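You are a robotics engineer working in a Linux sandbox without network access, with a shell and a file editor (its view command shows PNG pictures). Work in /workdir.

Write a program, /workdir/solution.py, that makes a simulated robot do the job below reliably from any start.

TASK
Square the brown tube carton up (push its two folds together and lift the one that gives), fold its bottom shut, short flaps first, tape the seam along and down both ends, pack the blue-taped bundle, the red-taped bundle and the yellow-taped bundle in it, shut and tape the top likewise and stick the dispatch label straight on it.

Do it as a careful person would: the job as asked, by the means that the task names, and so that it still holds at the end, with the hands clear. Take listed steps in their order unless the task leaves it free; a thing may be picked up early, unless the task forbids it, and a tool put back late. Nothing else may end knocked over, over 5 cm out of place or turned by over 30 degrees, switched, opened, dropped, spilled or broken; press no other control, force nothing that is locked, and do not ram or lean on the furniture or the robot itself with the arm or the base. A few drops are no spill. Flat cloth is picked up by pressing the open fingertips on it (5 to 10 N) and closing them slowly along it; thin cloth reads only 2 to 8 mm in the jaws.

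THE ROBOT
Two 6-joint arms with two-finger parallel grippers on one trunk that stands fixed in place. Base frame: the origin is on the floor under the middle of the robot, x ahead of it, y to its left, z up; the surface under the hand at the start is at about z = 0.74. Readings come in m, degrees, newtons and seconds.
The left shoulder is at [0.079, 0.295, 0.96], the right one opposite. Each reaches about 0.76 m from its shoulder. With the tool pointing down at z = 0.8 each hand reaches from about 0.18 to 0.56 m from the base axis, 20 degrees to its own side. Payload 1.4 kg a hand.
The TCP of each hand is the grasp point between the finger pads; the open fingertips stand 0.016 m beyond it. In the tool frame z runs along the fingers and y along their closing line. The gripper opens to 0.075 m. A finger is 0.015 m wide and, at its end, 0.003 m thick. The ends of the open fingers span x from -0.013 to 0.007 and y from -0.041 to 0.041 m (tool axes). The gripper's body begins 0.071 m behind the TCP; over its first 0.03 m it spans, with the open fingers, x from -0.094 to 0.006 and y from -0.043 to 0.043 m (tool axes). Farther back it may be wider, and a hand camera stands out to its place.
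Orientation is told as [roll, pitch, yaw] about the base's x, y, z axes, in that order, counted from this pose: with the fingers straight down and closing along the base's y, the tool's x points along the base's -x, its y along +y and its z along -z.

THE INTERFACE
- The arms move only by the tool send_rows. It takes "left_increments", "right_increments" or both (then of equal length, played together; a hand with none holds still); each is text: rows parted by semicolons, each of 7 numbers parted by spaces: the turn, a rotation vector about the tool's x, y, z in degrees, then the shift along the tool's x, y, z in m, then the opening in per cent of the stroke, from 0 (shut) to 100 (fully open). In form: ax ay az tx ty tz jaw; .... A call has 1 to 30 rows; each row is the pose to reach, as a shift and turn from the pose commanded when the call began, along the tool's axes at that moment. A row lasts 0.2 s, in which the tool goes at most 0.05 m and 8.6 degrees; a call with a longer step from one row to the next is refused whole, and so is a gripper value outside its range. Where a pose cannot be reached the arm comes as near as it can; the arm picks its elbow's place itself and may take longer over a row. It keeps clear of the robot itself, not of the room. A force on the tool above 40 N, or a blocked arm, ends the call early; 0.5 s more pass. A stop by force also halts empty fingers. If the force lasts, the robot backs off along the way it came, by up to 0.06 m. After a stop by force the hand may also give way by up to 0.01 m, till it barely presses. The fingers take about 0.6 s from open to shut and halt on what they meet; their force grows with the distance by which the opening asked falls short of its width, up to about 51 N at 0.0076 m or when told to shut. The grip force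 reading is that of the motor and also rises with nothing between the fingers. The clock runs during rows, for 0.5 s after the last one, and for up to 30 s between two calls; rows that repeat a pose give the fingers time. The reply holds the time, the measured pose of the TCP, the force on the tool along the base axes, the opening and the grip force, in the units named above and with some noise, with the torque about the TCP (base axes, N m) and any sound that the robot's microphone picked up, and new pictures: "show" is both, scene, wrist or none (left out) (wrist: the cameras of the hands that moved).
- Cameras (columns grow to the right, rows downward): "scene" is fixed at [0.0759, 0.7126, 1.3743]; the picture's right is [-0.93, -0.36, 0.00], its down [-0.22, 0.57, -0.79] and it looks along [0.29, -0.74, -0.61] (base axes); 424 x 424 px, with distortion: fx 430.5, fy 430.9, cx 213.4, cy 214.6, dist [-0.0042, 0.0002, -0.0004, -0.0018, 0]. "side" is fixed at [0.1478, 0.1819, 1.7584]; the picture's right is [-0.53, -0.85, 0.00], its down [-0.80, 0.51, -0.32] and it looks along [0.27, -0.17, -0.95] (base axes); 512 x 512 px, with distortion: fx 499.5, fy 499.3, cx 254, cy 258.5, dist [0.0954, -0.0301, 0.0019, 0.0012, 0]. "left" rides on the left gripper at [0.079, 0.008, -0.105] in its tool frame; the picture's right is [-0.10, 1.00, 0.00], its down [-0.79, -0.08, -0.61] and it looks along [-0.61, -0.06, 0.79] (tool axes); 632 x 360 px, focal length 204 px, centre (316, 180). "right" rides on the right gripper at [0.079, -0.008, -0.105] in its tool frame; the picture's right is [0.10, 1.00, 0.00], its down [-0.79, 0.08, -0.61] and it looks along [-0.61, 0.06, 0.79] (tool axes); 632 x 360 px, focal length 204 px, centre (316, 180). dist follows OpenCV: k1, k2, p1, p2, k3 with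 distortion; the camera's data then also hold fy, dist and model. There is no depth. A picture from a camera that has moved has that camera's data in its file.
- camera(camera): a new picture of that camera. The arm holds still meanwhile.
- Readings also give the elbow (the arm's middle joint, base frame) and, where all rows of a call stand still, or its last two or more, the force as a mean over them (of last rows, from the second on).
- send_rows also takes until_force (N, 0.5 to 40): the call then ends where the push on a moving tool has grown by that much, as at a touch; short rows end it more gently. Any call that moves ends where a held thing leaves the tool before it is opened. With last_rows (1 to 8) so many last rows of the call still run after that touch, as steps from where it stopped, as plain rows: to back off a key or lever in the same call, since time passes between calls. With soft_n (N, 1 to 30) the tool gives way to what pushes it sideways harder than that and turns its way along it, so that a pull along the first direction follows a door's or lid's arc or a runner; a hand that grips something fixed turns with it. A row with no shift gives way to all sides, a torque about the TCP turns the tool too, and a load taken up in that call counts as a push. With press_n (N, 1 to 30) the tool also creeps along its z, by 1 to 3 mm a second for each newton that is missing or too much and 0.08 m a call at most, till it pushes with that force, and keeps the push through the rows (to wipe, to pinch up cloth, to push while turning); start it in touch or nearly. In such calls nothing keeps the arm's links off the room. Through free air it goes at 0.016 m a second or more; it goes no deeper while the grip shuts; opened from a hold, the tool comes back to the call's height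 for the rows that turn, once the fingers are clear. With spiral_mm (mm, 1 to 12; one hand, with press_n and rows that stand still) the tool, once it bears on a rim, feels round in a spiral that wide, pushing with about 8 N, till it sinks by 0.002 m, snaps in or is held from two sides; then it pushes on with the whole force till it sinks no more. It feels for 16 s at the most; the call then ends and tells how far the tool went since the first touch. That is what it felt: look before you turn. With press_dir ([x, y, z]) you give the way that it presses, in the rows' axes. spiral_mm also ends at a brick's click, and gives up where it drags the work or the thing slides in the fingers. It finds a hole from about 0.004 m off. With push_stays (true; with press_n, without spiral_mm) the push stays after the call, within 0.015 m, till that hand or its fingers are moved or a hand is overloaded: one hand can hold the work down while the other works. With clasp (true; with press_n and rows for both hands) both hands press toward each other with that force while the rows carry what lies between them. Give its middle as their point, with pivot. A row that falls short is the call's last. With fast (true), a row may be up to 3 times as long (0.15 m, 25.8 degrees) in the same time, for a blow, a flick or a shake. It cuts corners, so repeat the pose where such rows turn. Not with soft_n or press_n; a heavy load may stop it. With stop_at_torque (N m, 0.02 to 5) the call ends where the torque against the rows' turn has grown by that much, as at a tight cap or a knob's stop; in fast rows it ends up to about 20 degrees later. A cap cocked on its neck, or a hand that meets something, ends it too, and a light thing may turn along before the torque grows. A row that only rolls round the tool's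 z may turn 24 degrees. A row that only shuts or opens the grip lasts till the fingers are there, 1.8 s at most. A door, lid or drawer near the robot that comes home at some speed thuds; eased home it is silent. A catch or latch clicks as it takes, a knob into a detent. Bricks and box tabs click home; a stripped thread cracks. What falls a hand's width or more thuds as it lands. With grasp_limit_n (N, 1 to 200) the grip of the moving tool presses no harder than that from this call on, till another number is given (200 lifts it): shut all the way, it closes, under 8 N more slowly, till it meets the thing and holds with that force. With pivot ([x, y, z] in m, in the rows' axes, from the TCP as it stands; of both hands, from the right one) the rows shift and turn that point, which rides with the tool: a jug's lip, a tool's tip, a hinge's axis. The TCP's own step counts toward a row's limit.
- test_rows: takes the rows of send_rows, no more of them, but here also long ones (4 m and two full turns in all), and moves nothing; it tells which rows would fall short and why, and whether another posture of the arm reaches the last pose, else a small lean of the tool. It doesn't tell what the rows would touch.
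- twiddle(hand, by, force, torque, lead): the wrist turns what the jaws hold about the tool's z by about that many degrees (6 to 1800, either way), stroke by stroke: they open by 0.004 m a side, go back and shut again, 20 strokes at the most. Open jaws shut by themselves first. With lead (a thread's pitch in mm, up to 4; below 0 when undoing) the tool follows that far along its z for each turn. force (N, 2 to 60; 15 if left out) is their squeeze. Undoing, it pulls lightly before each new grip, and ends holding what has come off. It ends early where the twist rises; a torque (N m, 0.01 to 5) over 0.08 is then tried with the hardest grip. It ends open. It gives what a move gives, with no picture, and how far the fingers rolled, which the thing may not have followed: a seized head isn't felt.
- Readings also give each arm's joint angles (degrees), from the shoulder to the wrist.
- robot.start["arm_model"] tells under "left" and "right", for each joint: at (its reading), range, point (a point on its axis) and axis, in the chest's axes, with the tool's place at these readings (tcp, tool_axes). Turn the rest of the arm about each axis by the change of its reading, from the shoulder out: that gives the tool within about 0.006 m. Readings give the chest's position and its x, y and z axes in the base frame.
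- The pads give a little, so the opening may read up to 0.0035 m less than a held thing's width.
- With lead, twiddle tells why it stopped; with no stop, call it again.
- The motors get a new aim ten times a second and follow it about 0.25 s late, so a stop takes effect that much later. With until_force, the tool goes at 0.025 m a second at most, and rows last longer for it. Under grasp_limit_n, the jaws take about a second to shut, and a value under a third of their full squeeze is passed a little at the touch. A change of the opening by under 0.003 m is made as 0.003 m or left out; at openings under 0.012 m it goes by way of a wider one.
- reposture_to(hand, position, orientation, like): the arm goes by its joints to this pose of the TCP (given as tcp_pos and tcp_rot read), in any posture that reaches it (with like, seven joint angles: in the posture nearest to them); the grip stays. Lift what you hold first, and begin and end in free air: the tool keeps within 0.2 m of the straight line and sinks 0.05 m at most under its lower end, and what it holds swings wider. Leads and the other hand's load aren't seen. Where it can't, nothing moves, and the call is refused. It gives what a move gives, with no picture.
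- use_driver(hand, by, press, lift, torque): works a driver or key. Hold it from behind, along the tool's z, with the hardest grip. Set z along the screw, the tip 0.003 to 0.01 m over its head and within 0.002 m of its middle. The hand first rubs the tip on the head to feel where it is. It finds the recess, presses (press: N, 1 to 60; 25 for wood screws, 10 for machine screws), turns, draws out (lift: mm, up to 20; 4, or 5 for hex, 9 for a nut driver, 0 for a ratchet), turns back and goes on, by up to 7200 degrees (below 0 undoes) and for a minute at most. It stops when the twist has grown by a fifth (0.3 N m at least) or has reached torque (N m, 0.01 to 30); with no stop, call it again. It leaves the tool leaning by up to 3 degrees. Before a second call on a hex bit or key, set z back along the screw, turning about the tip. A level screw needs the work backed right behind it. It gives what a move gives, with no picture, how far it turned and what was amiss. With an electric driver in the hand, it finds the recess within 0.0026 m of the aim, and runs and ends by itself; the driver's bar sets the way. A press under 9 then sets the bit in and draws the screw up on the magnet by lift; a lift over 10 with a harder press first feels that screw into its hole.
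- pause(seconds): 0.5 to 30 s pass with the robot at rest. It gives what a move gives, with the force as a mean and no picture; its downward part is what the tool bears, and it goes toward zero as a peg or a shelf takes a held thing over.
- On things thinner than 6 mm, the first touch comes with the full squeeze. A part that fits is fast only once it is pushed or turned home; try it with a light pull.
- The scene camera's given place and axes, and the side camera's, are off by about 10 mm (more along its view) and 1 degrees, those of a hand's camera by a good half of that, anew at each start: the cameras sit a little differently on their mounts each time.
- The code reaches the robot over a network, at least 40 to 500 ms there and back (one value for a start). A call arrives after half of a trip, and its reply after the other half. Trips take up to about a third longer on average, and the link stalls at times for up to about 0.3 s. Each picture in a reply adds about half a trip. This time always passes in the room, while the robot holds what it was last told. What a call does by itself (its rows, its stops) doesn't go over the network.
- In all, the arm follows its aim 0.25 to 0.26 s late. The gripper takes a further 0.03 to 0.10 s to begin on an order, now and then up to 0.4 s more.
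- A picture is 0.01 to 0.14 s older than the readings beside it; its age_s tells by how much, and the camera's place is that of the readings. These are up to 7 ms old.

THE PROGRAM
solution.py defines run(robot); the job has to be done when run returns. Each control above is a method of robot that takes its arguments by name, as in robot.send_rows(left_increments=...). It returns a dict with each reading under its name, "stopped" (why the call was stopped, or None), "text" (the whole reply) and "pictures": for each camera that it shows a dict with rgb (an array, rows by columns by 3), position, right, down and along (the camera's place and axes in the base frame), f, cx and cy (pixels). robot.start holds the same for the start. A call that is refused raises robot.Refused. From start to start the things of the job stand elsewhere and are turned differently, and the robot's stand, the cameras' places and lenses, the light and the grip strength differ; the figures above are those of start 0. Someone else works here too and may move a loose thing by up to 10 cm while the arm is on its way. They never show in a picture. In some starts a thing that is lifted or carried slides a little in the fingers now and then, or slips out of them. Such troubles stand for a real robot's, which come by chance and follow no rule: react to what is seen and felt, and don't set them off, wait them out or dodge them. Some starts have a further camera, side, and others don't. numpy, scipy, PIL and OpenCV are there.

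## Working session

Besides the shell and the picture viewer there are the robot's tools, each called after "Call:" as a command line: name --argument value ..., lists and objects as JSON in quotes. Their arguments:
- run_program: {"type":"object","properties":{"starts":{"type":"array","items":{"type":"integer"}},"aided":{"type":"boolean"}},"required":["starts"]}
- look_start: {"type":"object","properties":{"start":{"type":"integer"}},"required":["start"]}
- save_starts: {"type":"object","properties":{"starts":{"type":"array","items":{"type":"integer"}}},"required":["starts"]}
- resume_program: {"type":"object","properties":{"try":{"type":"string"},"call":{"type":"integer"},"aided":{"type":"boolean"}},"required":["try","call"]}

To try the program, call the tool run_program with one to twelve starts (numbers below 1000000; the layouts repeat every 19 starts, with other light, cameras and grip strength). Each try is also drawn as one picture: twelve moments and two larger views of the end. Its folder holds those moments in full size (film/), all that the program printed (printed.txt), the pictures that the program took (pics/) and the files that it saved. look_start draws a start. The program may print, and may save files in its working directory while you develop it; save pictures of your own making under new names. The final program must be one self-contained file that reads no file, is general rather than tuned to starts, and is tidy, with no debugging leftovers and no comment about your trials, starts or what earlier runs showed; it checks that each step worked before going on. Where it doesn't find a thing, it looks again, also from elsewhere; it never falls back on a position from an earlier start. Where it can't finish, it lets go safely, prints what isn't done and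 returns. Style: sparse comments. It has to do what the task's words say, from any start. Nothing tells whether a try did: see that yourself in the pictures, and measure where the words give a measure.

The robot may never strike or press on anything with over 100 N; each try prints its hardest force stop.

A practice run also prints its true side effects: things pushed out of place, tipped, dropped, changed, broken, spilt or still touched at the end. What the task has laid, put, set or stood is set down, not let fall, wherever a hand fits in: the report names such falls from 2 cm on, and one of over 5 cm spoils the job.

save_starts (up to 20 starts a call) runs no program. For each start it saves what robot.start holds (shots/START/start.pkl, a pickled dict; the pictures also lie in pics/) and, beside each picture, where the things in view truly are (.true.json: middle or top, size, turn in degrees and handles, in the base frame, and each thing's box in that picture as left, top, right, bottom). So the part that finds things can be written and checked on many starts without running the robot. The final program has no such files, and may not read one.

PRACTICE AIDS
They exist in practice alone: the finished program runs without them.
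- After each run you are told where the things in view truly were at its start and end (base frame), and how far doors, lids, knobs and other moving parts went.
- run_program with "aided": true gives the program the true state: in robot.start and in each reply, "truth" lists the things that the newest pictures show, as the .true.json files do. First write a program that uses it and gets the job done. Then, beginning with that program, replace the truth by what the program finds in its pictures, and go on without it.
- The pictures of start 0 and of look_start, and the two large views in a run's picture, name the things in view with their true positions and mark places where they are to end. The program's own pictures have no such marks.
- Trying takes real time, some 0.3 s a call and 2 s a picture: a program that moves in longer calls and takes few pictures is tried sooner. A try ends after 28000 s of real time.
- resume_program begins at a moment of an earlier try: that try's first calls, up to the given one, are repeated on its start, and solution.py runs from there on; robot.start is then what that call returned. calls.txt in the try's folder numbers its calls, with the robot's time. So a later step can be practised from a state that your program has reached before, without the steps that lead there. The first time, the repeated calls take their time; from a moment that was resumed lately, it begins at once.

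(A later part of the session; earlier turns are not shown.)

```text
start 55: the program ran to its end; ended at 1478 s after 787 calls; force stops 0; side effects: none; picture: runs/142_start55/film.png
truly, at the start (base frame, m): brown tube carton middle [0.36, -0.09, 0.742], turned -90.0 degrees; blue-taped bundle middle [0.376, 0.097, 0.758], turned -97.0 degrees; brown tube carton inside top [0.315, -0.09, 0.823], turned -90.0 degrees; red-taped bundle middle [0.348, 0.184, 0.758], turned 96.0 degrees; yellow-taped bundle middle [0.426, 0.324, 0.758], turned 135.0 degrees; dispatch label middle [0.585, -0.3, 0.815], turned -90.0 degrees; blue tape gun middle [0.393, -0.498, 0.769], turned 5.0 degrees; brown tube carton left wall middle [0.36, -0.05, 0.748], turned to 2.0 degrees (shut 90.0, open 0.0); brown tube carton left bottom flap middle [0.273, -0.05, 0.748], turned to 0.0 degrees (shut 90.0, open 0.0); brown tube carton right bottom flap middle [0.272, -0.29, 0.745], turned to -0.0 degrees (shut 90.0, open 0.0); brown tube carton left top flap middle [0.447, -0.05, 0.748], turned to 0.0 degrees (shut 90.0, open 0.0); brown tube carton back bottom flap middle [0.269, -0.25, 0.751], turned to 0.0 degrees (shut 90.0, open 0.0); brown tube carton front bottom flap middle [0.269, -0.09, 0.742], turned to 0.0 degrees (shut 90.0, open 0.0); brown tube carton back wall middle [0.36, -0.25, 0.751], turned to 178.0 degrees (shut 90.0, open 0.0); brown tube carton front top flap middle [0.451, -0.09, 0.742], turned to 0.0 degrees (shut 90.0, open 0.0); brown tube carton back top flap middle [0.451, -0.25, 0.751], turned to 0.0 degrees (shut 90.0, open 0.0)
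truly, at the end (base frame, m): brown tube carton middle [0.391, -0.156, 0.792], turned 144.0 degrees; dispatch label middle [0.411, -0.118, 0.845], turned -126.0 degrees; blue tape gun middle [0.392, -0.495, 0.769], turned 5.0 degrees; brown tube carton front top flap middle [0.414, -0.123, 0.843], turned to 90.1 degrees (shut 90.0, open 0.0); brown tube carton left top flap middle [0.504, -0.137, 0.839], turned to 89.8 degrees (shut 90.0, open 0.0); brown tube carton right top flap middle [0.372, -0.042, 0.839], turned to 89.9 degrees (shut 90.0, open 0.0); brown tube carton left wall middle [0.537, -0.16, 0.792], turned to 89.8 degrees (shut 90.0, open 0.0); nylon parts holder middle [-0.028, 0.542, 0.756], turned 180.0 degrees; brown tube carton back top flap middle [0.462, -0.056, 0.843], turned to 90.1 degrees (shut 90.0, open 0.0); label feeder middle [0.611, -0.3, 0.777], turned -90.0 degrees; slotted rotor middle [-0.028, 0.614, 0.785], turned 0.0 degrees; brown tube carton right wall middle [0.339, -0.018, 0.792], turned to 89.8 degrees (shut 90.0, open 0.0)
truly, parts that move: brown tube carton left wall turns from 90 (shut) to 0 (open) degrees: 2 at the start, 2 to 120.5 on the way, 89.8 at the end; brown tube carton left bottom flap turns from 90 (shut) to 0 (open) degrees: 0 at the start, 0 to 130.7 on the way, 89.7 at the end; brown tube carton right bottom flap turns from 90 (shut) to 0 (open) degrees: -0 at the start, -0 to 116.5 on the way, 89.7 at the end; brown tube carton left top flap turns from 90 (shut) to 0 (open) degrees: 0 at the start, -4.5 to 104.1 on the way, 89.8 at the end; brown tube carton back bottom flap turns from 90 (shut) to 0 (open) degrees: 0 at the start, -8.4 to 90.3 on the way, 90 at the end; brown tube carton front bottom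 flap turns from 90 (shut) to 0 (open) degrees: 0 at the start, -1.5 to 90.3 on the way, 90 at the end; brown tube carton back wall turns from 90 (shut) to 0 (open) degrees: 178 at the start, 59.5 to 178 on the way, 90.2 at the end; brown tube carton front top flap turns from 90 (shut) to 0 (open) degrees: 0 at the start, -3.6 to 90.3 on the way, 90.1 at the end

start 58: the program ran to its end; ended at 1475 s after 825 calls; force stops 0; side effects: none; picture: runs/142_start58/film.png
truly, at the start (base frame, m): brown tube carton middle [0.331, -0.141, 0.742], turned -77.0 degrees; blue-taped bundle middle [0.366, 0.041, 0.758], turned -94.0 degrees; brown tube carton inside top [0.287, -0.151, 0.823], turned -77.0 degrees; red-taped bundle middle [0.408, 0.126, 0.758], turned -92.0 degrees; yellow-taped bundle middle [0.42, 0.266, 0.758], turned 133.0 degrees; dispatch label middle [0.587, -0.348, 0.815], turned -93.0 degrees; brown tube carton back wall middle [0.366, -0.297, 0.751], turned to 178.0 degrees (shut 90.0, open 0.0); brown tube carton back top flap middle [0.455, -0.276, 0.751], turned to 0.0 degrees (shut 90.0, open 0.0); brown tube carton front top flap middle [0.42, -0.12, 0.742], turned to 0.0 degrees (shut 90.0, open 0.0); brown tube carton back bottom flap middle [0.277, -0.317, 0.751], turned to 0.0 degrees (shut 90.0, open 0.0); brown tube carton left wall middle [0.322, -0.102, 0.748], turned to 2.0 degrees (shut 90.0, open 0.0); brown tube carton left top flap middle [0.407, -0.082, 0.748], turned to 0.0 degrees (shut 90.0, open 0.0); brown tube carton front bottom flap middle [0.241, -0.161, 0.742], turned to 0.0 degrees (shut 90.0, open 0.0); brown tube carton left bottom flap middle [0.236, -0.121, 0.748], turned to 0.0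 degrees (shut 90.0, open 0.0); label feeder middle [0.613, -0.349, 0.777], turned -93.0 degrees; ball bearing middle [0.045, 0.43, 0.744], turned 180.0 degrees
truly, at the end (base frame, m): brown tube carton middle [0.296, -0.108, 0.792], turned 116.0 degrees; dispatch label middle [0.332, -0.085, 0.845], turned 23.0 degrees; blue tape gun middle [0.393, -0.546, 0.769], turned 5.0 degrees; brown tube carton left top flap middle [0.405, -0.145, 0.839], turned to 89.9 degrees (shut 90.0, open 0.0); brown tube carton left wall middle [0.423, -0.181, 0.792], turned to 89.8 degrees (shut 90.0, open 0.0); ball bearing middle [0.045, 0.43, 0.744], turned 180.0 degrees; brown tube carton front top flap middle [0.332, -0.09, 0.843], turned to 90.2 degrees (shut 90.0, open 0.0); brown tube carton back top flap middle [0.406, -0.054, 0.843], turned to 90.1 degrees (shut 90.0, open 0.0); label feeder middle [0.613, -0.349, 0.777], turned -93.0 degrees; brown tube carton right wall middle [0.315, 0.037, 0.792], turned to 89.8 degrees (shut 90.0, open 0.0); brown tube carton right top flap middle [0.333, 0.001, 0.839], turned to 89.9 degrees (shut 90.0, open 0.0)
truly, parts that move: brown tube carton back wall turns from 90 (shut) to 0 (open) degrees: 178 at the start, 60.7 to 178 on the way, 90.2 at the end; brown tube carton back top flap turns from 90 (shut) to 0 (open) degrees: 0 at the start, -1.5 to 90.3 on the way, 90.1 at the end; brown tube carton front top flap turns from 90 (shut) to 0 (open) degrees: 0 at the start, -7 to 90.3 on the way, 90.2 at the end; brown tube carton back bottom flap turns from 90 (shut) to 0 (open) degrees: 0 at the start, -8.9 to 90.3 on the way, 90 at the end; brown tube carton left wall turns from 90 (shut) to 0 (open) degrees: 2 at the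 start, 2 to 119.3 on the way, 89.8 at the end; brown tube carton left top flap turns from 90 (shut) to 0 (open) degrees: 0 at the start, -3.1 to 102 on the way, 89.9 at the end; brown tube carton front bottom flap turns from 90 (shut) to 0 (open) degrees: 0 at the start, -1.4 to 90.3 on the way, 90 at the end; brown tube carton left bottom flap turns from 90 (shut) to 0 (open) degrees: 0 at the start, -1.7 to 132.6 on the way, 89.7 at the end

start 59: the program ran to its end; ended at 422 s after 217 calls; force stops 0; side effects: none; picture: runs/142_start59/film.png
truly, at the start (base frame, m): brown tube carton middle [0.389, -0.237, 0.742], turned -90.0 degrees; blue-taped bundle middle [0.552, -0.114, 0.758], turned 7.0 degrees; brown tube carton inside top [0.344, -0.237, 0.823], turned -90.0 degrees; red-taped bundle middle [0.377, 0.029, 0.758], turned -84.0 degrees; yellow-taped bundle middle [0.332, 0.158, 0.758], turned -116.0 degrees; dispatch label middle [0.561, -0.426, 0.815], turned -106.0 degrees; brown tube carton front bottom flap middle [0.298, -0.237, 0.742], turned to 0.0 degrees (shut 90.0, open 0.0); brown tube carton left bottom flap middle [0.302, -0.197, 0.748], turned to 0.0 degrees (shut 90.0, open 0.0); brown tube carton back bottom flap middle [0.297, -0.397, 0.751], turned to 0.0 degrees (shut 90.0, open 0.0); brown tube carton left wall middle [0.389, -0.197, 0.748], turned to 2.0 degrees (shut 90.0, open 0.0); brown tube carton back wall middle [0.388, -0.397, 0.751], turned to 178.0 degrees (shut 90.0, open 0.0); brown tube carton front top flap middle [0.48, -0.238, 0.742], turned to 0.0 degrees (shut 90.0, open 0.0); brown tube carton left top flap middle [0.477, -0.198, 0.748], turned to 0.0 degrees (shut 90.0,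 open 0.0); brown tube carton back top flap middle [0.48, -0.398, 0.751], turned to 0.0 degrees (shut 90.0, open 0.0); blue tape gun middle [0.394, -0.598, 0.769], turned 5.0 degrees; label feeder middle [0.586, -0.433, 0.777], turned -106.0 degrees
truly, at the end (base frame, m): brown tube carton middle [0.343, 0.089, 0.742], turned -89.0 degrees; blue-taped bundle middle [0.552, -0.114, 0.758], turned 7.0 degrees; red-taped bundle middle [0.36, 0.609, 0.758], turned -157.0 degrees; yellow-taped bundle middle [0.428, 0.663, 0.758], turned -157.0 degrees; dispatch label middle [0.561, -0.426, 0.815], turned -106.0 degrees; brown tube carton back bottom flap middle [0.253, 0.055, 0.902], turned to 0.1 degrees (shut 90.0, open 0.0); brown tube carton right bottom flap middle [0.259, -0.051, 0.821], turned to -0.0 degrees (shut 90.0, open 0.0); brown tube carton back wall middle [0.344, 0.057, 0.902], turned to 101.8 degrees (shut 90.0, open 0.0); brown tube carton left bottom flap middle [0.254, 0.193, 0.822], turned to 0.1 degrees (shut 90.0, open 0.0); brown tube carton front bottom flap middle [0.252, 0.087, 0.743], turned to 1.1 degrees (shut 90.0, open 0.0); brown tube carton left wall middle [0.341, 0.195, 0.822], turned to 78.2 degrees (shut 90.0, open 0.0); brown tube carton back top flap middle [0.435, 0.059, 0.902], turned to -0.2 degrees (shut 90.0, open 0.0); brown tube carton left top flap middle [0.428, 0.197, 0.822], turned to 0.0 degrees (shut 90.0, open 0.0); brown tube carton front top flap middle [0.435, 0.091, 0.742], turned to 0.7 degrees (shut 90.0, open 0.0); ball bearing middle [0.045, 0.45, 0.744], turned -180.0 degrees; fibre vane middle [-0.028, 0.43, 0.755], turned 0.0 degrees
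truly, parts that move: brown tube carton front bottom flap turns from 90 (shut) to 0 (open) degrees: 0 at the start, 0 to 1.3 on the way, 1.1 at the end; brown tube carton left bottom flap turns from 90 (shut) to 0 (open) degrees: 0 at the start, 0 to 0.1 on the way, 0.1 at the end; brown tube carton back bottom flap turns from 90 (shut) to 0 (open) degrees: 0 at the start, 0 to 0.1 on the way, 0.1 at the end; brown tube carton left wall turns from 90 (shut) to 0 (open) degrees: 2 at the start, 2 to 116.1 on the way, 78.2 at the end; brown tube carton back wall turns from 90 (shut) to 0 (open) degrees: 178 at the start, 63.9 to 178 on the way, 101.8 at the end; brown tube carton front top flap turns from 90 (shut) to 0 (open) degrees: 0 at the start, -0.4 to 0.7 on the way, 0.7 at the end; brown tube carton left top flap turns from 90 (shut) to 0 (open) degrees: 0 at the start, 0 to 0 on the way, 0 at the end; brown tube carton back top flap turns from 90 (shut) to 0 (open) degrees: 0 at the start, -0.4 to 0 on the way, -0.2 at the end
TROUBLE stand_up a move was cut short (out of reach)

start 66: the program ran to its end; ended at 862 s after 500 calls; force stops 0; side effects: tc bundle0 was dropped, not set down; blue-taped bundle was let fall 22 cm into its place; picture: runs/142_start66/film.png
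truly, at the start (base frame, m): brown tube carton middle [0.253, -0.202, 0.742], turned -90.0 degrees; blue-taped bundle middle [0.388, -0.02, 0.758], turned -97.0 degrees; brown tube carton inside top [0.208, -0.202, 0.823], turned -90.0 degrees; red-taped bundle middle [0.38, 0.065, 0.758], turned -90.0 degrees; yellow-taped bundle middle [0.444, 0.207, 0.758], turned 140.0 degrees; dispatch label middle [0.524, -0.435, 0.815], turned -92.0 degrees; brown tube carton front top flap middle [0.344, -0.203, 0.742], turned to 0.0 degrees (shut 90.0, open 0.0); brown tube carton left top flap middle [0.34, -0.162, 0.748], turned to 0.0 degrees (shut 90.0, open 0.0); brown tube carton left wall middle [0.253, -0.162, 0.748], turned to 2.0 degrees (shut 90.0, open 0.0); brown tube carton back top flap middle [0.343, -0.362, 0.751], turned to 0.0 degrees (shut 90.0, open 0.0); brown tube carton back wall middle [0.252, -0.362, 0.751], turned to 178.0 degrees (shut 90.0, open 0.0); brown tube carton front bottom flap middle [0.161, -0.202, 0.742], turned to 0.0 degrees (shut 90.0, open 0.0); brown tube carton left bottom flap middle [0.165, -0.162, 0.748], turned to 0.0 degrees (shut 90.0, open 0.0); brown tube carton back bottom flap middle [0.161, -0.362, 0.751], turned to 0.0 degrees (shut 90.0, open 0.0); label feeder middle [0.55, -0.436, 0.777], turned -92.0 degrees; leaflet middle [0.648, -0.123, 0.873], turned -91.0 degrees
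truly, at the end (base frame, m): brown tube carton middle [0.315, 0.028, 0.792], turned 89.0 degrees; blue-taped bundle middle [0.517, 0.091, 0.758], turned 6.0 degrees; brown tube carton inside top [0.397, 0.026, 0.748], turned 89.0 degrees; red-taped bundle middle [0.404, 0.585, 0.758], turned -111.0 degrees; yellow-taped bundle middle [0.411, 0.678, 0.758], turned -111.0 degrees; dispatch label middle [0.524, -0.435, 0.815], turned -92.0 degrees; brown tube carton front top flap middle [0.316, 0.028, 0.884], turned to 1.0 degrees (shut 90.0, open 0.0); brown tube carton left top flap middle [0.395, -0.095, 0.88], turned to 0.4 degrees (shut 90.0, open 0.0); brown tube carton right top flap middle [0.399, 0.147, 0.88], turned to 1.3 degrees (shut 90.0, open 0.0); brown tube carton back top flap middle [0.478, 0.025, 0.884], turned to 1.0 degrees (shut 90.0, open 0.0); brown tube carton left wall middle [0.395, -0.096, 0.792], turned to 89.9 degrees (shut 90.0, open 0.0); brown tube carton right wall middle [0.399, 0.148, 0.792], turned to 89.9 degrees (shut 90.0, open 0.0); brown tube carton left bottom flap middle [0.396, -0.055, 0.746], turned to 89.8 degrees (shut 90.0, open 0.0); brown tube carton right bottom flap middle [0.398, 0.107, 0.746], turned to 89.8 degrees (shut 90.0, open 0.0); brown tube carton front bottom flap middle [0.356, 0.027, 0.742], turned to 90.1 degrees (shut 90.0, open 0.0); brown tube carton back wall middle [0.479, 0.025, 0.792], turned to 90.1 degrees (shut 90.0, open 0.0)
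truly, parts that move: brown tube carton front top flap turns from 90 (shut) to 0 (open) degrees: 0 at the start, -5.5 to 5.5 on the way, 1 at the end; brown tube carton left top flap turns from 90 (shut) to 0 (open) degrees: 0 at the start, 0 to 0.5 on the way, 0.4 at the end; brown tube carton left wall turns from 90 (shut) to 0 (open) degrees: 2 at the start, 2 to 119.1 on the way, 89.9 at the end; brown tube carton back top flap turns from 90 (shut) to 0 (open) degrees: 0 at the start, -0.5 to 2.9 on the way, 1 at the end; brown tube carton back wall turns from 90 (shut) to 0 (open) degrees: 178 at the start, 60.9 to 178 on the way, 90.1 at the end; brown tube carton front bottom flap turns from 90 (shut) to 0 (open) degrees: 0 at the start, -11.7 to 90.3 on the way, 90.1 at the end; brown tube carton left bottom flap turns from 90 (shut) to 0 (open) degrees: 0 at the start, -0.5 to 105.7 on the way, 89.8 at the end; brown tube carton back bottom flap turns from 90 (shut) to 0 (open) degrees: 0 at the start, -8.6 to 90.3 on the way, 90.1 at the end
TROUBLE pack there is no room for the arms

start 67: the program ran to its end; ended at 1583 s after 959 calls; force stops 0; side effects: none; picture: runs/142_start67/film.png
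truly, at the start (base frame, m): brown tube carton middle [0.321, -0.119, 0.742], turned -99.0 degrees; blue-taped bundle middle [0.36, 0.103, 0.758], turned -88.0 degrees; brown tube carton inside top [0.277, -0.112, 0.823], turned -99.0 degrees; red-taped bundle middle [0.38, 0.165, 0.758], turned -90.0 degrees; yellow-taped bundle middle [0.323, 0.317, 0.758], turned -22.0 degrees; dispatch label middle [0.517, -0.321, 0.815], turned -99.0 degrees; brown tube carton left wall middle [0.328, -0.08, 0.748], turned to 2.0 degrees (shut 90.0, open 0.0); brown tube carton front bottom flap middle [0.231, -0.105, 0.742], turned to 0.0 degrees (shut 90.0, open 0.0); brown tube carton left bottom flap middle [0.241, -0.066, 0.748], turned to 0.0 degrees (shut 90.0, open 0.0); brown tube carton back wall middle [0.296, -0.277, 0.751], turned to 178.0 degrees (shut 90.0, open 0.0); brown tube carton front top flap middle [0.412, -0.134, 0.742], turned to 0.0 degrees (shut 90.0, open 0.0); brown tube carton left top flap middle [0.414, -0.094, 0.748], turned to 0.0 degrees (shut 90.0, open 0.0); brown tube carton back bottom flap middle [0.206, -0.263, 0.751], turned to 0.0 degrees (shut 90.0, open 0.0); brown tube carton back top flap middle [0.386, -0.292, 0.751], turned to 0.0 degrees (shut 90.0, open 0.0); leaflet middle [0.61, -0.017, 0.873], turned -92.0 degrees; label feeder middle [0.542, -0.325, 0.777], turned -99.0 degrees
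truly, at the end (base frame, m): brown tube carton middle [0.276, -0.043, 0.792], turned 111.0 degrees; dispatch label middle [0.32, -0.031, 0.845], turned -159.0 degrees; blue tape gun middle [0.341, -0.498, 0.769], turned 6.0 degrees; label feeder middle [0.542, -0.325, 0.777], turned -99.0 degrees; brown tube carton left wall middle [0.396, -0.128, 0.792], turned to 89.7 degrees (shut 90.0, open 0.0); brown tube carton left top flap middle [0.381, -0.09, 0.839], turned to 89.8 degrees (shut 90.0, open 0.0); brown tube carton right wall middle [0.309, 0.1, 0.792], turned to 89.7 degrees (shut 90.0, open 0.0); brown tube carton right top flap middle [0.324, 0.062, 0.839], turned to 89.8 degrees (shut 90.0, open 0.0); ball bearing middle [-0.005, 0.48, 0.744], turned 180.0 degrees; brown tube carton front top flap middle [0.314, -0.029, 0.843], turned to 90.1 degrees (shut 90.0, open 0.0); brown tube carton back top flap middle [0.391, 0.001, 0.843], turned to 90.0 degrees (shut 90.0, open 0.0)
truly, parts that move: brown tube carton left wall turns from 90 (shut) to 0 (open) degrees: 2 at the start, 2 to 119.3 on the way, 89.7 at the end; brown tube carton front bottom flap turns from 90 (shut) to 0 (open) degrees: 0 at the start, -0.9 to 90.3 on the way, 90 at the end; brown tube carton left bottom flap turns from 90 (shut) to 0 (open) degrees: 0 at the start, -0.5 to 129.1 on the way, 89.7 at the end; brown tube carton back wall turns from 90 (shut) to 0 (open) degrees: 178 at the start, 60.7 to 178 on the way, 90.3 at the end; brown tube carton front top flap turns from 90 (shut) to 0 (open) degrees: 0 at the start, -15.1 to 90.3 on the way, 90.1 at the end; brown tube carton left top flap turns from 90 (shut) to 0 (open) degrees: 0 at the start, -0.1 to 102.8 on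 the way, 89.8 at the end; brown tube carton back bottom flap turns from 90 (shut) to 0 (open) degrees: 0 at the start, -8.3 to 90.3 on the way, 90 at the end; brown tube carton back top flap turns from 90 (shut) to 0 (open) degrees: 0 at the start, -0.3 to 90.3 on the way, 90 at the end

start 68: the program ran to its end; ended at 1808 s after 1054 calls; force stops 0; side effects: none; picture: runs/142_start68/film.png
truly, at the start (base frame, m): brown tube carton middle [0.424, 0.156, 0.742], turned -45.0 degrees; blue-taped bundle middle [0.343, 0.336, 0.758], turned -46.0 degrees; brown tube carton inside top [0.393, 0.124, 0.823], turned -45.0 degrees; red-taped bundle middle [0.293, 0.385, 0.758], turned -45.0 degrees; yellow-taped bundle middle [0.22, 0.469, 0.758], turned 139.0 degrees; dispatch label middle [0.732, 0.166, 0.815], turned -45.0 degrees; brown tube carton left bottom flap middle [0.334, 0.122, 0.748], turned to 0.0 degrees (shut 90.0, open 0.0); brown tube carton front bottom flap middle [0.36, 0.091, 0.742], turned to 0.0 degrees (shut 90.0, open 0.0); brown tube carton left wall middle [0.396, 0.184, 0.748], turned to 2.0 degrees (shut 90.0, open 0.0); brown tube carton back bottom flap middle [0.473, -0.022, 0.751], turned to 0.0 degrees (shut 90.0, open 0.0); brown tube carton right bottom flap middle [0.504, -0.048, 0.745], turned to -0.0 degrees (shut 90.0, open 0.0); brown tube carton left top flap middle [0.458, 0.246, 0.748], turned to 0.0 degrees (shut 90.0, open 0.0); brown tube carton back wall middle [0.537, 0.043, 0.751], turned to 178.0 degrees (shut 90.0, open 0.0); leaflet middle [0.611, 0.483, 0.873], turned -45.0 degrees; brown tube carton front top flap middle [0.489, 0.22, 0.742], turned to 0.0 degrees (shut 90.0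, open 0.0); brown tube carton right wall middle [0.566, 0.014, 0.745], turned to 2.0 degrees (shut 90.0, open 0.0)
truly, at the end (base frame, m): brown tube carton middle [0.371, -0.016, 0.792], turned 142.0 degrees; dispatch label middle [0.399, 0.015, 0.845], turned -131.0 degrees; brown tube carton right wall middle [0.326, 0.124, 0.792], turned to 89.9 degrees (shut 90.0, open 0.0); brown tube carton right top flap middle [0.358, 0.099, 0.839], turned to 89.9 degrees (shut 90.0, open 0.0); leaflet middle [0.611, 0.483, 0.873], turned -45.0 degrees; brown tube carton back top flap middle [0.447, 0.081, 0.843], turned to 90.1 degrees (shut 90.0, open 0.0); brown tube carton back wall middle [0.472, 0.113, 0.792], turned to 90.1 degrees (shut 90.0, open 0.0); brown tube carton front top flap middle [0.397, 0.016, 0.843], turned to 90.2 degrees (shut 90.0, open 0.0)
truly, parts that move: brown tube carton left bottom flap turns from 90 (shut) to 0 (open) degrees: 0 at the start, 0 to 128.7 on the way, 89.7 at the end; brown tube carton front bottom flap turns from 90 (shut) to 0 (open) degrees: 0 at the start, -0.6 to 90.3 on the way, 90 at the end; brown tube carton left wall turns from 90 (shut) to 0 (open) degrees: 2 at the start, 2 to 120.5 on the way, 89.9 at the end; brown tube carton back bottom flap turns from 90 (shut) to 0 (open) degrees: 0 at the start, -7.4 to 90.3 on the way, 90 at the end; brown tube carton right bottom flap turns from 90 (shut) to 0 (open) degrees: -0 at the start, -0.1 to 109.2 on the way, 89.7 at the end; brown tube carton left top flap turns from 90 (shut) to 0 (open) degrees: 0 at the start, -1.3 to 111.7 on the way, 89.9 at the end; brown tube carton back wall turns from 90 (shut) to 0 (open) degrees: 178 at the start, 59.5 to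 178 on the way, 90.1 at the end; brown tube carton front top flap turns from 90 (shut) to 0 (open) degrees: 0 at the start, -4.3 to 90.3 on the way, 90.2 at the end

start 69: the program ran to its end; ended at 474 s after 226 calls; force stops 0; side effects: none; picture: runs/142_start69/film.png
truly, at the start (base frame, m): brown tube carton middle [0.259, -0.168, 0.742], turned -91.0 degrees; blue-taped bundle middle [0.517, -0.104, 0.758], turned -2.0 degrees; brown tube carton inside top [0.215, -0.167, 0.823], turned -91.0 degrees; red-taped bundle middle [0.27, 0.018, 0.758], turned 76.0 degrees; yellow-taped bundle middle [0.457, 0.207, 0.758], turned -115.0 degrees; dispatch label middle [0.5, -0.422, 0.815], turned -91.0 degrees; brown tube carton left wall middle [0.26, -0.128, 0.748], turned to 2.0 degrees (shut 90.0, open 0.0); brown tube carton left top flap middle [0.347, -0.129, 0.748], turned to 0.0 degrees (shut 90.0, open 0.0); brown tube carton back wall middle [0.257, -0.328, 0.751], turned to 178.0 degrees (shut 90.0, open 0.0); brown tube carton back top flap middle [0.348, -0.329, 0.751], turned to 0.0 degrees (shut 90.0, open 0.0); brown tube carton left bottom flap middle [0.172, -0.127, 0.748], turned to 0.0 degrees (shut 90.0, open 0.0); brown tube carton front top flap middle [0.351, -0.169, 0.742], turned to 0.0 degrees (shut 90.0, open 0.0); brown tube carton right top flap middle [0.344, -0.369, 0.745], turned to -0.0 degrees (shut 90.0, open 0.0); brown tube carton back bottom flap middle [0.166, -0.327, 0.751], turned to 0.0 degrees (shut 90.0, open 0.0); brown tube carton front bottom flap middle [0.168, -0.167, 0.742], turned to 0.0 degrees (shut 90.0, open 0.0); label feeder middle [0.526, -0.422, 0.777], turned -91.0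 degrees
truly, at the end (base frame, m): brown tube carton middle [0.331, 0.08, 0.742], turned -87.0 degrees; blue-taped bundle middle [0.401, 0.588, 0.758], turned 70.0 degrees; brown tube carton inside top [0.287, 0.078, 0.823], turned -87.0 degrees; red-taped bundle middle [0.399, 0.504, 0.758], turned 73.0 degrees; yellow-taped bundle middle [0.41, 0.678, 0.758], turned 69.0 degrees; dispatch label middle [0.5, -0.422, 0.815], turned -91.0 degrees; brown tube carton back bottom flap middle [0.242, 0.048, 0.903], turned to 0.0 degrees (shut 90.0, open 0.0); brown tube carton right bottom flap middle [0.251, -0.06, 0.822], turned to 0.0 degrees (shut 90.0, open 0.0); brown tube carton back wall middle [0.333, 0.052, 0.903], turned to 100.1 degrees (shut 90.0, open 0.0); brown tube carton front bottom flap middle [0.24, 0.076, 0.742], turned to 0.7 degrees (shut 90.0, open 0.0); brown tube carton left bottom flap middle [0.238, 0.183, 0.823], turned to 0.0 degrees (shut 90.0, open 0.0); brown tube carton right wall middle [0.338, -0.055, 0.822], turned to 79.9 degrees (shut 90.0, open 0.0); brown tube carton left wall middle [0.326, 0.188, 0.823], turned to 79.9 degrees (shut 90.0, open 0.0); brown tube carton back top flap middle [0.424, 0.057, 0.903], turned to -0.3 degrees (shut 90.0, open 0.0); brown tube carton right top flap middle [0.426, -0.05, 0.822], turned to 0.9 degrees (shut 90.0, open 0.0); brown tube carton left top flap middle [0.413, 0.192, 0.823], turned to 0.4 degrees (shut 90.0, open 0.0)
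truly, parts that move: brown tube carton left wall turns from 90 (shut) to 0 (open) degrees: 2 at the start, 2 to 119.9 on the way, 79.9 at the end; brown tube carton left top flap turns from 90 (shut) to 0 (open) degrees: 0 at the start, 0 to 0.4 on the way, 0.4 at the end; brown tube carton back wall turns from 90 (shut) to 0 (open) degrees: 178 at the start, 60.1 to 178 on the way, 100.1 at the end; brown tube carton back top flap turns from 90 (shut) to 0 (open) degrees: 0 at the start, -0.3 to 0 on the way, -0.3 at the end; brown tube carton left bottom flap turns from 90 (shut) to 0 (open) degrees: 0 at the start, 0 to 0 on the way, 0 at the end; brown tube carton front top flap turns from 90 (shut) to 0 (open) degrees: 0 at the start, -0.5 to 0.4 on the way, 0.3 at the end; brown tube carton right top flap turns from 90 (shut) to 0 (open) degrees: -0 at the start, -0 to 1.7 on the way, 0.9 at the end; brown tube carton back bottom flap turns from 90 (shut) to 0 (open) degrees: 0 at the start, 0 to 0 on the way, 0 at the end
TROUBLE stand_up a move was cut short (out of reach)

start 70: the program ran to its end; ended at 1425 s after 709 calls; force stops 0; side effects: none; picture: runs/142_start70/film.png
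truly, at the start (base frame, m): brown tube carton middle [0.278, -0.198, 0.742], turned -98.0 degrees; blue-taped bundle middle [0.354, 0.005, 0.758], turned -93.0 degrees; brown tube carton inside top [0.234, -0.192, 0.823], turned -98.0 degrees; red-taped bundle middle [0.38, 0.065, 0.758], turned -90.0 degrees; yellow-taped bundle middle [0.433, 0.158, 0.758], turned -77.0 degrees; dispatch label middle [0.52, -0.439, 0.815], turned -74.0 degrees; brown tube carton front top flap middle [0.368, -0.211, 0.742], turned to 0.0 degrees (shut 90.0, open 0.0); brown tube carton left top flap middle [0.37, -0.171, 0.748], turned to 0.0 degrees (shut 90.0, open 0.0); brown tube carton left wall middle [0.283, -0.158, 0.748], turned to 2.0 degrees (shut 90.0, open 0.0); brown tube carton back wall middle [0.255, -0.356, 0.751], turned to 178.0 degrees (shut 90.0, open 0.0); brown tube carton back top flap middle [0.345, -0.37, 0.751], turned to 0.0 degrees (shut 90.0, open 0.0); brown tube carton left bottom flap middle [0.197, -0.146, 0.748], turned to 0.0 degrees (shut 90.0, open 0.0); brown tube carton front bottom flap middle [0.187, -0.185, 0.742], turned to 0.0 degrees (shut 90.0, open 0.0); brown tube carton back bottom flap middle [0.164, -0.343, 0.751], turned to 0.0 degrees (shut 90.0, open 0.0); label feeder middle [0.545, -0.432, 0.777], turned -74.0 degrees; leaflet middle [0.65, -0.122, 0.873], turned -94.0 degrees
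truly, at the end (base frame, m): brown tube carton middle [0.308, -0.239, 0.792], turned 124.0 degrees; dispatch label middle [0.346, -0.205, 0.845], turned 27.0 degrees; brown tube carton front top flap middle [0.341, -0.216, 0.843], turned to 90.1 degrees (shut 90.0, open 0.0); brown tube carton left top flap middle [0.421, -0.261, 0.839], turned to 89.9 degrees (shut 90.0, open 0.0); brown tube carton left wall middle [0.443, -0.295, 0.792], turned to 89.9 degrees (shut 90.0, open 0.0); brown tube carton back top flap middle [0.41, -0.17, 0.843], turned to 90.1 degrees (shut 90.0, open 0.0); brown tube carton right top flap middle [0.331, -0.126, 0.839], turned to 89.9 degrees (shut 90.0, open 0.0); blue tape gun middle [0.346, -0.606, 0.769], turned 5.0 degrees; label feeder middle [0.545, -0.432, 0.777], turned -74.0 degrees; brown tube carton back wall middle [0.444, -0.148, 0.792], turned to 90.1 degrees (shut 90.0, open 0.0); brown tube carton right wall middle [0.308, -0.092, 0.792], turned to 89.9 degrees (shut 90.0, open 0.0)
truly, parts that move: brown tube carton front top flap turns from 90 (shut) to 0 (open) degrees: 0 at the start, -4.5 to 90.3 on the way, 90.1 at the end; brown tube carton left top flap turns from 90 (shut) to 0 (open) degrees: 0 at the start, -1.4 to 105.5 on the way, 89.9 at the end; brown tube carton left wall turns from 90 (shut) to 0 (open) degrees: 2 at the start, 2 to 120.5 on the way, 89.9 at the end; brown tube carton back wall turns from 90 (shut) to 0 (open) degrees: 178 at the start, 59.5 to 178 on the way, 90.1 at the end; brown tube carton back top flap turns from 90 (shut) to 0 (open) degrees: 0 at the start, -0.7 to 90.3 on the way, 90.1 at the end; brown tube carton left bottom flap turns from 90 (shut) to 0 (open) degrees: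 0 at the start, -0.4 to 131.1 on the way, 89.7 at the end; brown tube carton front bottom flap turns from 90 (shut) to 0 (open) degrees: 0 at the start, -0.7 to 90.3 on the way, 90 at the end; brown tube carton back bottom flap turns from 90 (shut) to 0 (open) degrees: 0 at the start, -9.1 to 90.3 on the way, 90 at the end

start 71: the program ran to its end; ended at 565 s after 226 calls; force stops 0; side effects: none; picture: runs/142_start71/film.png
truly, at the start (base frame, m): brown tube carton middle [0.292, -0.147, 0.742], turned -76.0 degrees; blue-taped bundle middle [0.398, 0.022, 0.758], turned -91.0 degrees; brown tube carton inside top [0.249, -0.158, 0.823], turned -76.0 degrees; red-taped bundle middle [0.347, 0.113, 0.758], turned -91.0 degrees; yellow-taped bundle middle [0.364, 0.231, 0.758], turned -56.0 degrees; dispatch label middle [0.584, -0.354, 0.815], turned -87.0 degrees; brown tube carton back wall middle [0.331, -0.302, 0.751], turned to 178.0 degrees (shut 90.0, open 0.0); brown tube carton back top flap middle [0.42, -0.28, 0.751], turned to 0.0 degrees (shut 90.0, open 0.0); brown tube carton left wall middle [0.282, -0.108, 0.748], turned to 2.0 degrees (shut 90.0, open 0.0); brown tube carton front top flap middle [0.381, -0.125, 0.742], turned to 0.0 degrees (shut 90.0, open 0.0); brown tube carton back bottom flap middle [0.242, -0.325, 0.751], turned to 0.0 degrees (shut 90.0, open 0.0); brown tube carton left top flap middle [0.367, -0.087, 0.748], turned to 0.0 degrees (shut 90.0, open 0.0); brown tube carton front bottom flap middle [0.204, -0.169, 0.742], turned to 0.0 degrees (shut 90.0, open 0.0); brown tube carton left bottom flap middle [0.198, -0.13, 0.748], turned to 0.0 degrees (shut 90.0, open 0.0); label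 feeder middle [0.61, -0.352, 0.777], turned -87.0 degrees; blue tape gun middle [0.343, -0.548, 0.769], turned 5.0 degrees
truly, at the end (base frame, m): brown tube carton middle [0.337, 0.211, 0.742], turned -82.0 degrees; blue-taped bundle middle [0.281, 0.567, 0.758], turned 23.0 degrees; brown tube carton inside top [0.293, 0.205, 0.823], turned -82.0 degrees; dispatch label middle [0.584, -0.354, 0.815], turned -87.0 degrees; brown tube carton back bottom flap middle [0.25, 0.173, 0.903], turned to 0.0 degrees (shut 90.0, open 0.0); brown tube carton right bottom flap middle [0.269, 0.065, 0.822], turned to -0.0 degrees (shut 90.0, open 0.0); brown tube carton back wall middle [0.34, 0.185, 0.903], turned to 99.4 degrees (shut 90.0, open 0.0); brown tube carton right wall middle [0.356, 0.078, 0.822], turned to 80.6 degrees (shut 90.0, open 0.0); brown tube carton front bottom flap middle [0.246, 0.198, 0.742], turned to 0.5 degrees (shut 90.0, open 0.0); brown tube carton left wall middle [0.322, 0.319, 0.823], turned to 80.6 degrees (shut 90.0, open 0.0); brown tube carton left bottom flap middle [0.235, 0.307, 0.823], turned to 0.0 degrees (shut 90.0, open 0.0); brown tube carton left top flap middle [0.408, 0.33, 0.823], turned to 1.2 degrees (shut 90.0, open 0.0); brown tube carton back top flap middle [0.431, 0.198, 0.903], turned to -0.1 degrees (shut 90.0, open 0.0); brown tube carton right top flap middle [0.442, 0.09, 0.822], turned to 0.6 degrees (shut 90.0, open 0.0); brown tube carton front top flap middle [0.427, 0.224, 0.742], turned to 0.0 degrees (shut 90.0, open 0.0)
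truly, parts that move: brown tube carton back wall turns from 90 (shut) to 0 (open) degrees: 178 at the start, 60.4 to 178 on the way, 99.4 at the end; brown tube carton back top flap turns from 90 (shut) to 0 (open) degrees: 0 at the start, -0.1 to 0 on the way, -0.1 at the end; brown tube carton left wall turns from 90 (shut) to 0 (open) degrees: 2 at the start, 2 to 119.6 on the way, 80.6 at the end; brown tube carton front top flap turns from 90 (shut) to 0 (open) degrees: 0 at the start, -0.3 to 0.1 on the way, 0 at the end; brown tube carton back bottom flap turns from 90 (shut) to 0 (open) degrees: 0 at the start, 0 to 0 on the way, 0 at the end; brown tube carton left top flap turns from 90 (shut) to 0 (open) degrees: 0 at the start, 0 to 1.3 on the way, 1.2 at the end; brown tube carton front bottom flap turns from 90 (shut) to 0 (open) degrees: 0 at the start, 0 to 0.5 on the way, 0.5 at the end; brown tube carton left bottom flap turns from 90 (shut) to 0 (open) degrees: 0 at the start, 0 to 0 on the way, 0 at the end
TROUBLE stand_up a move was cut short (out of reach)
```

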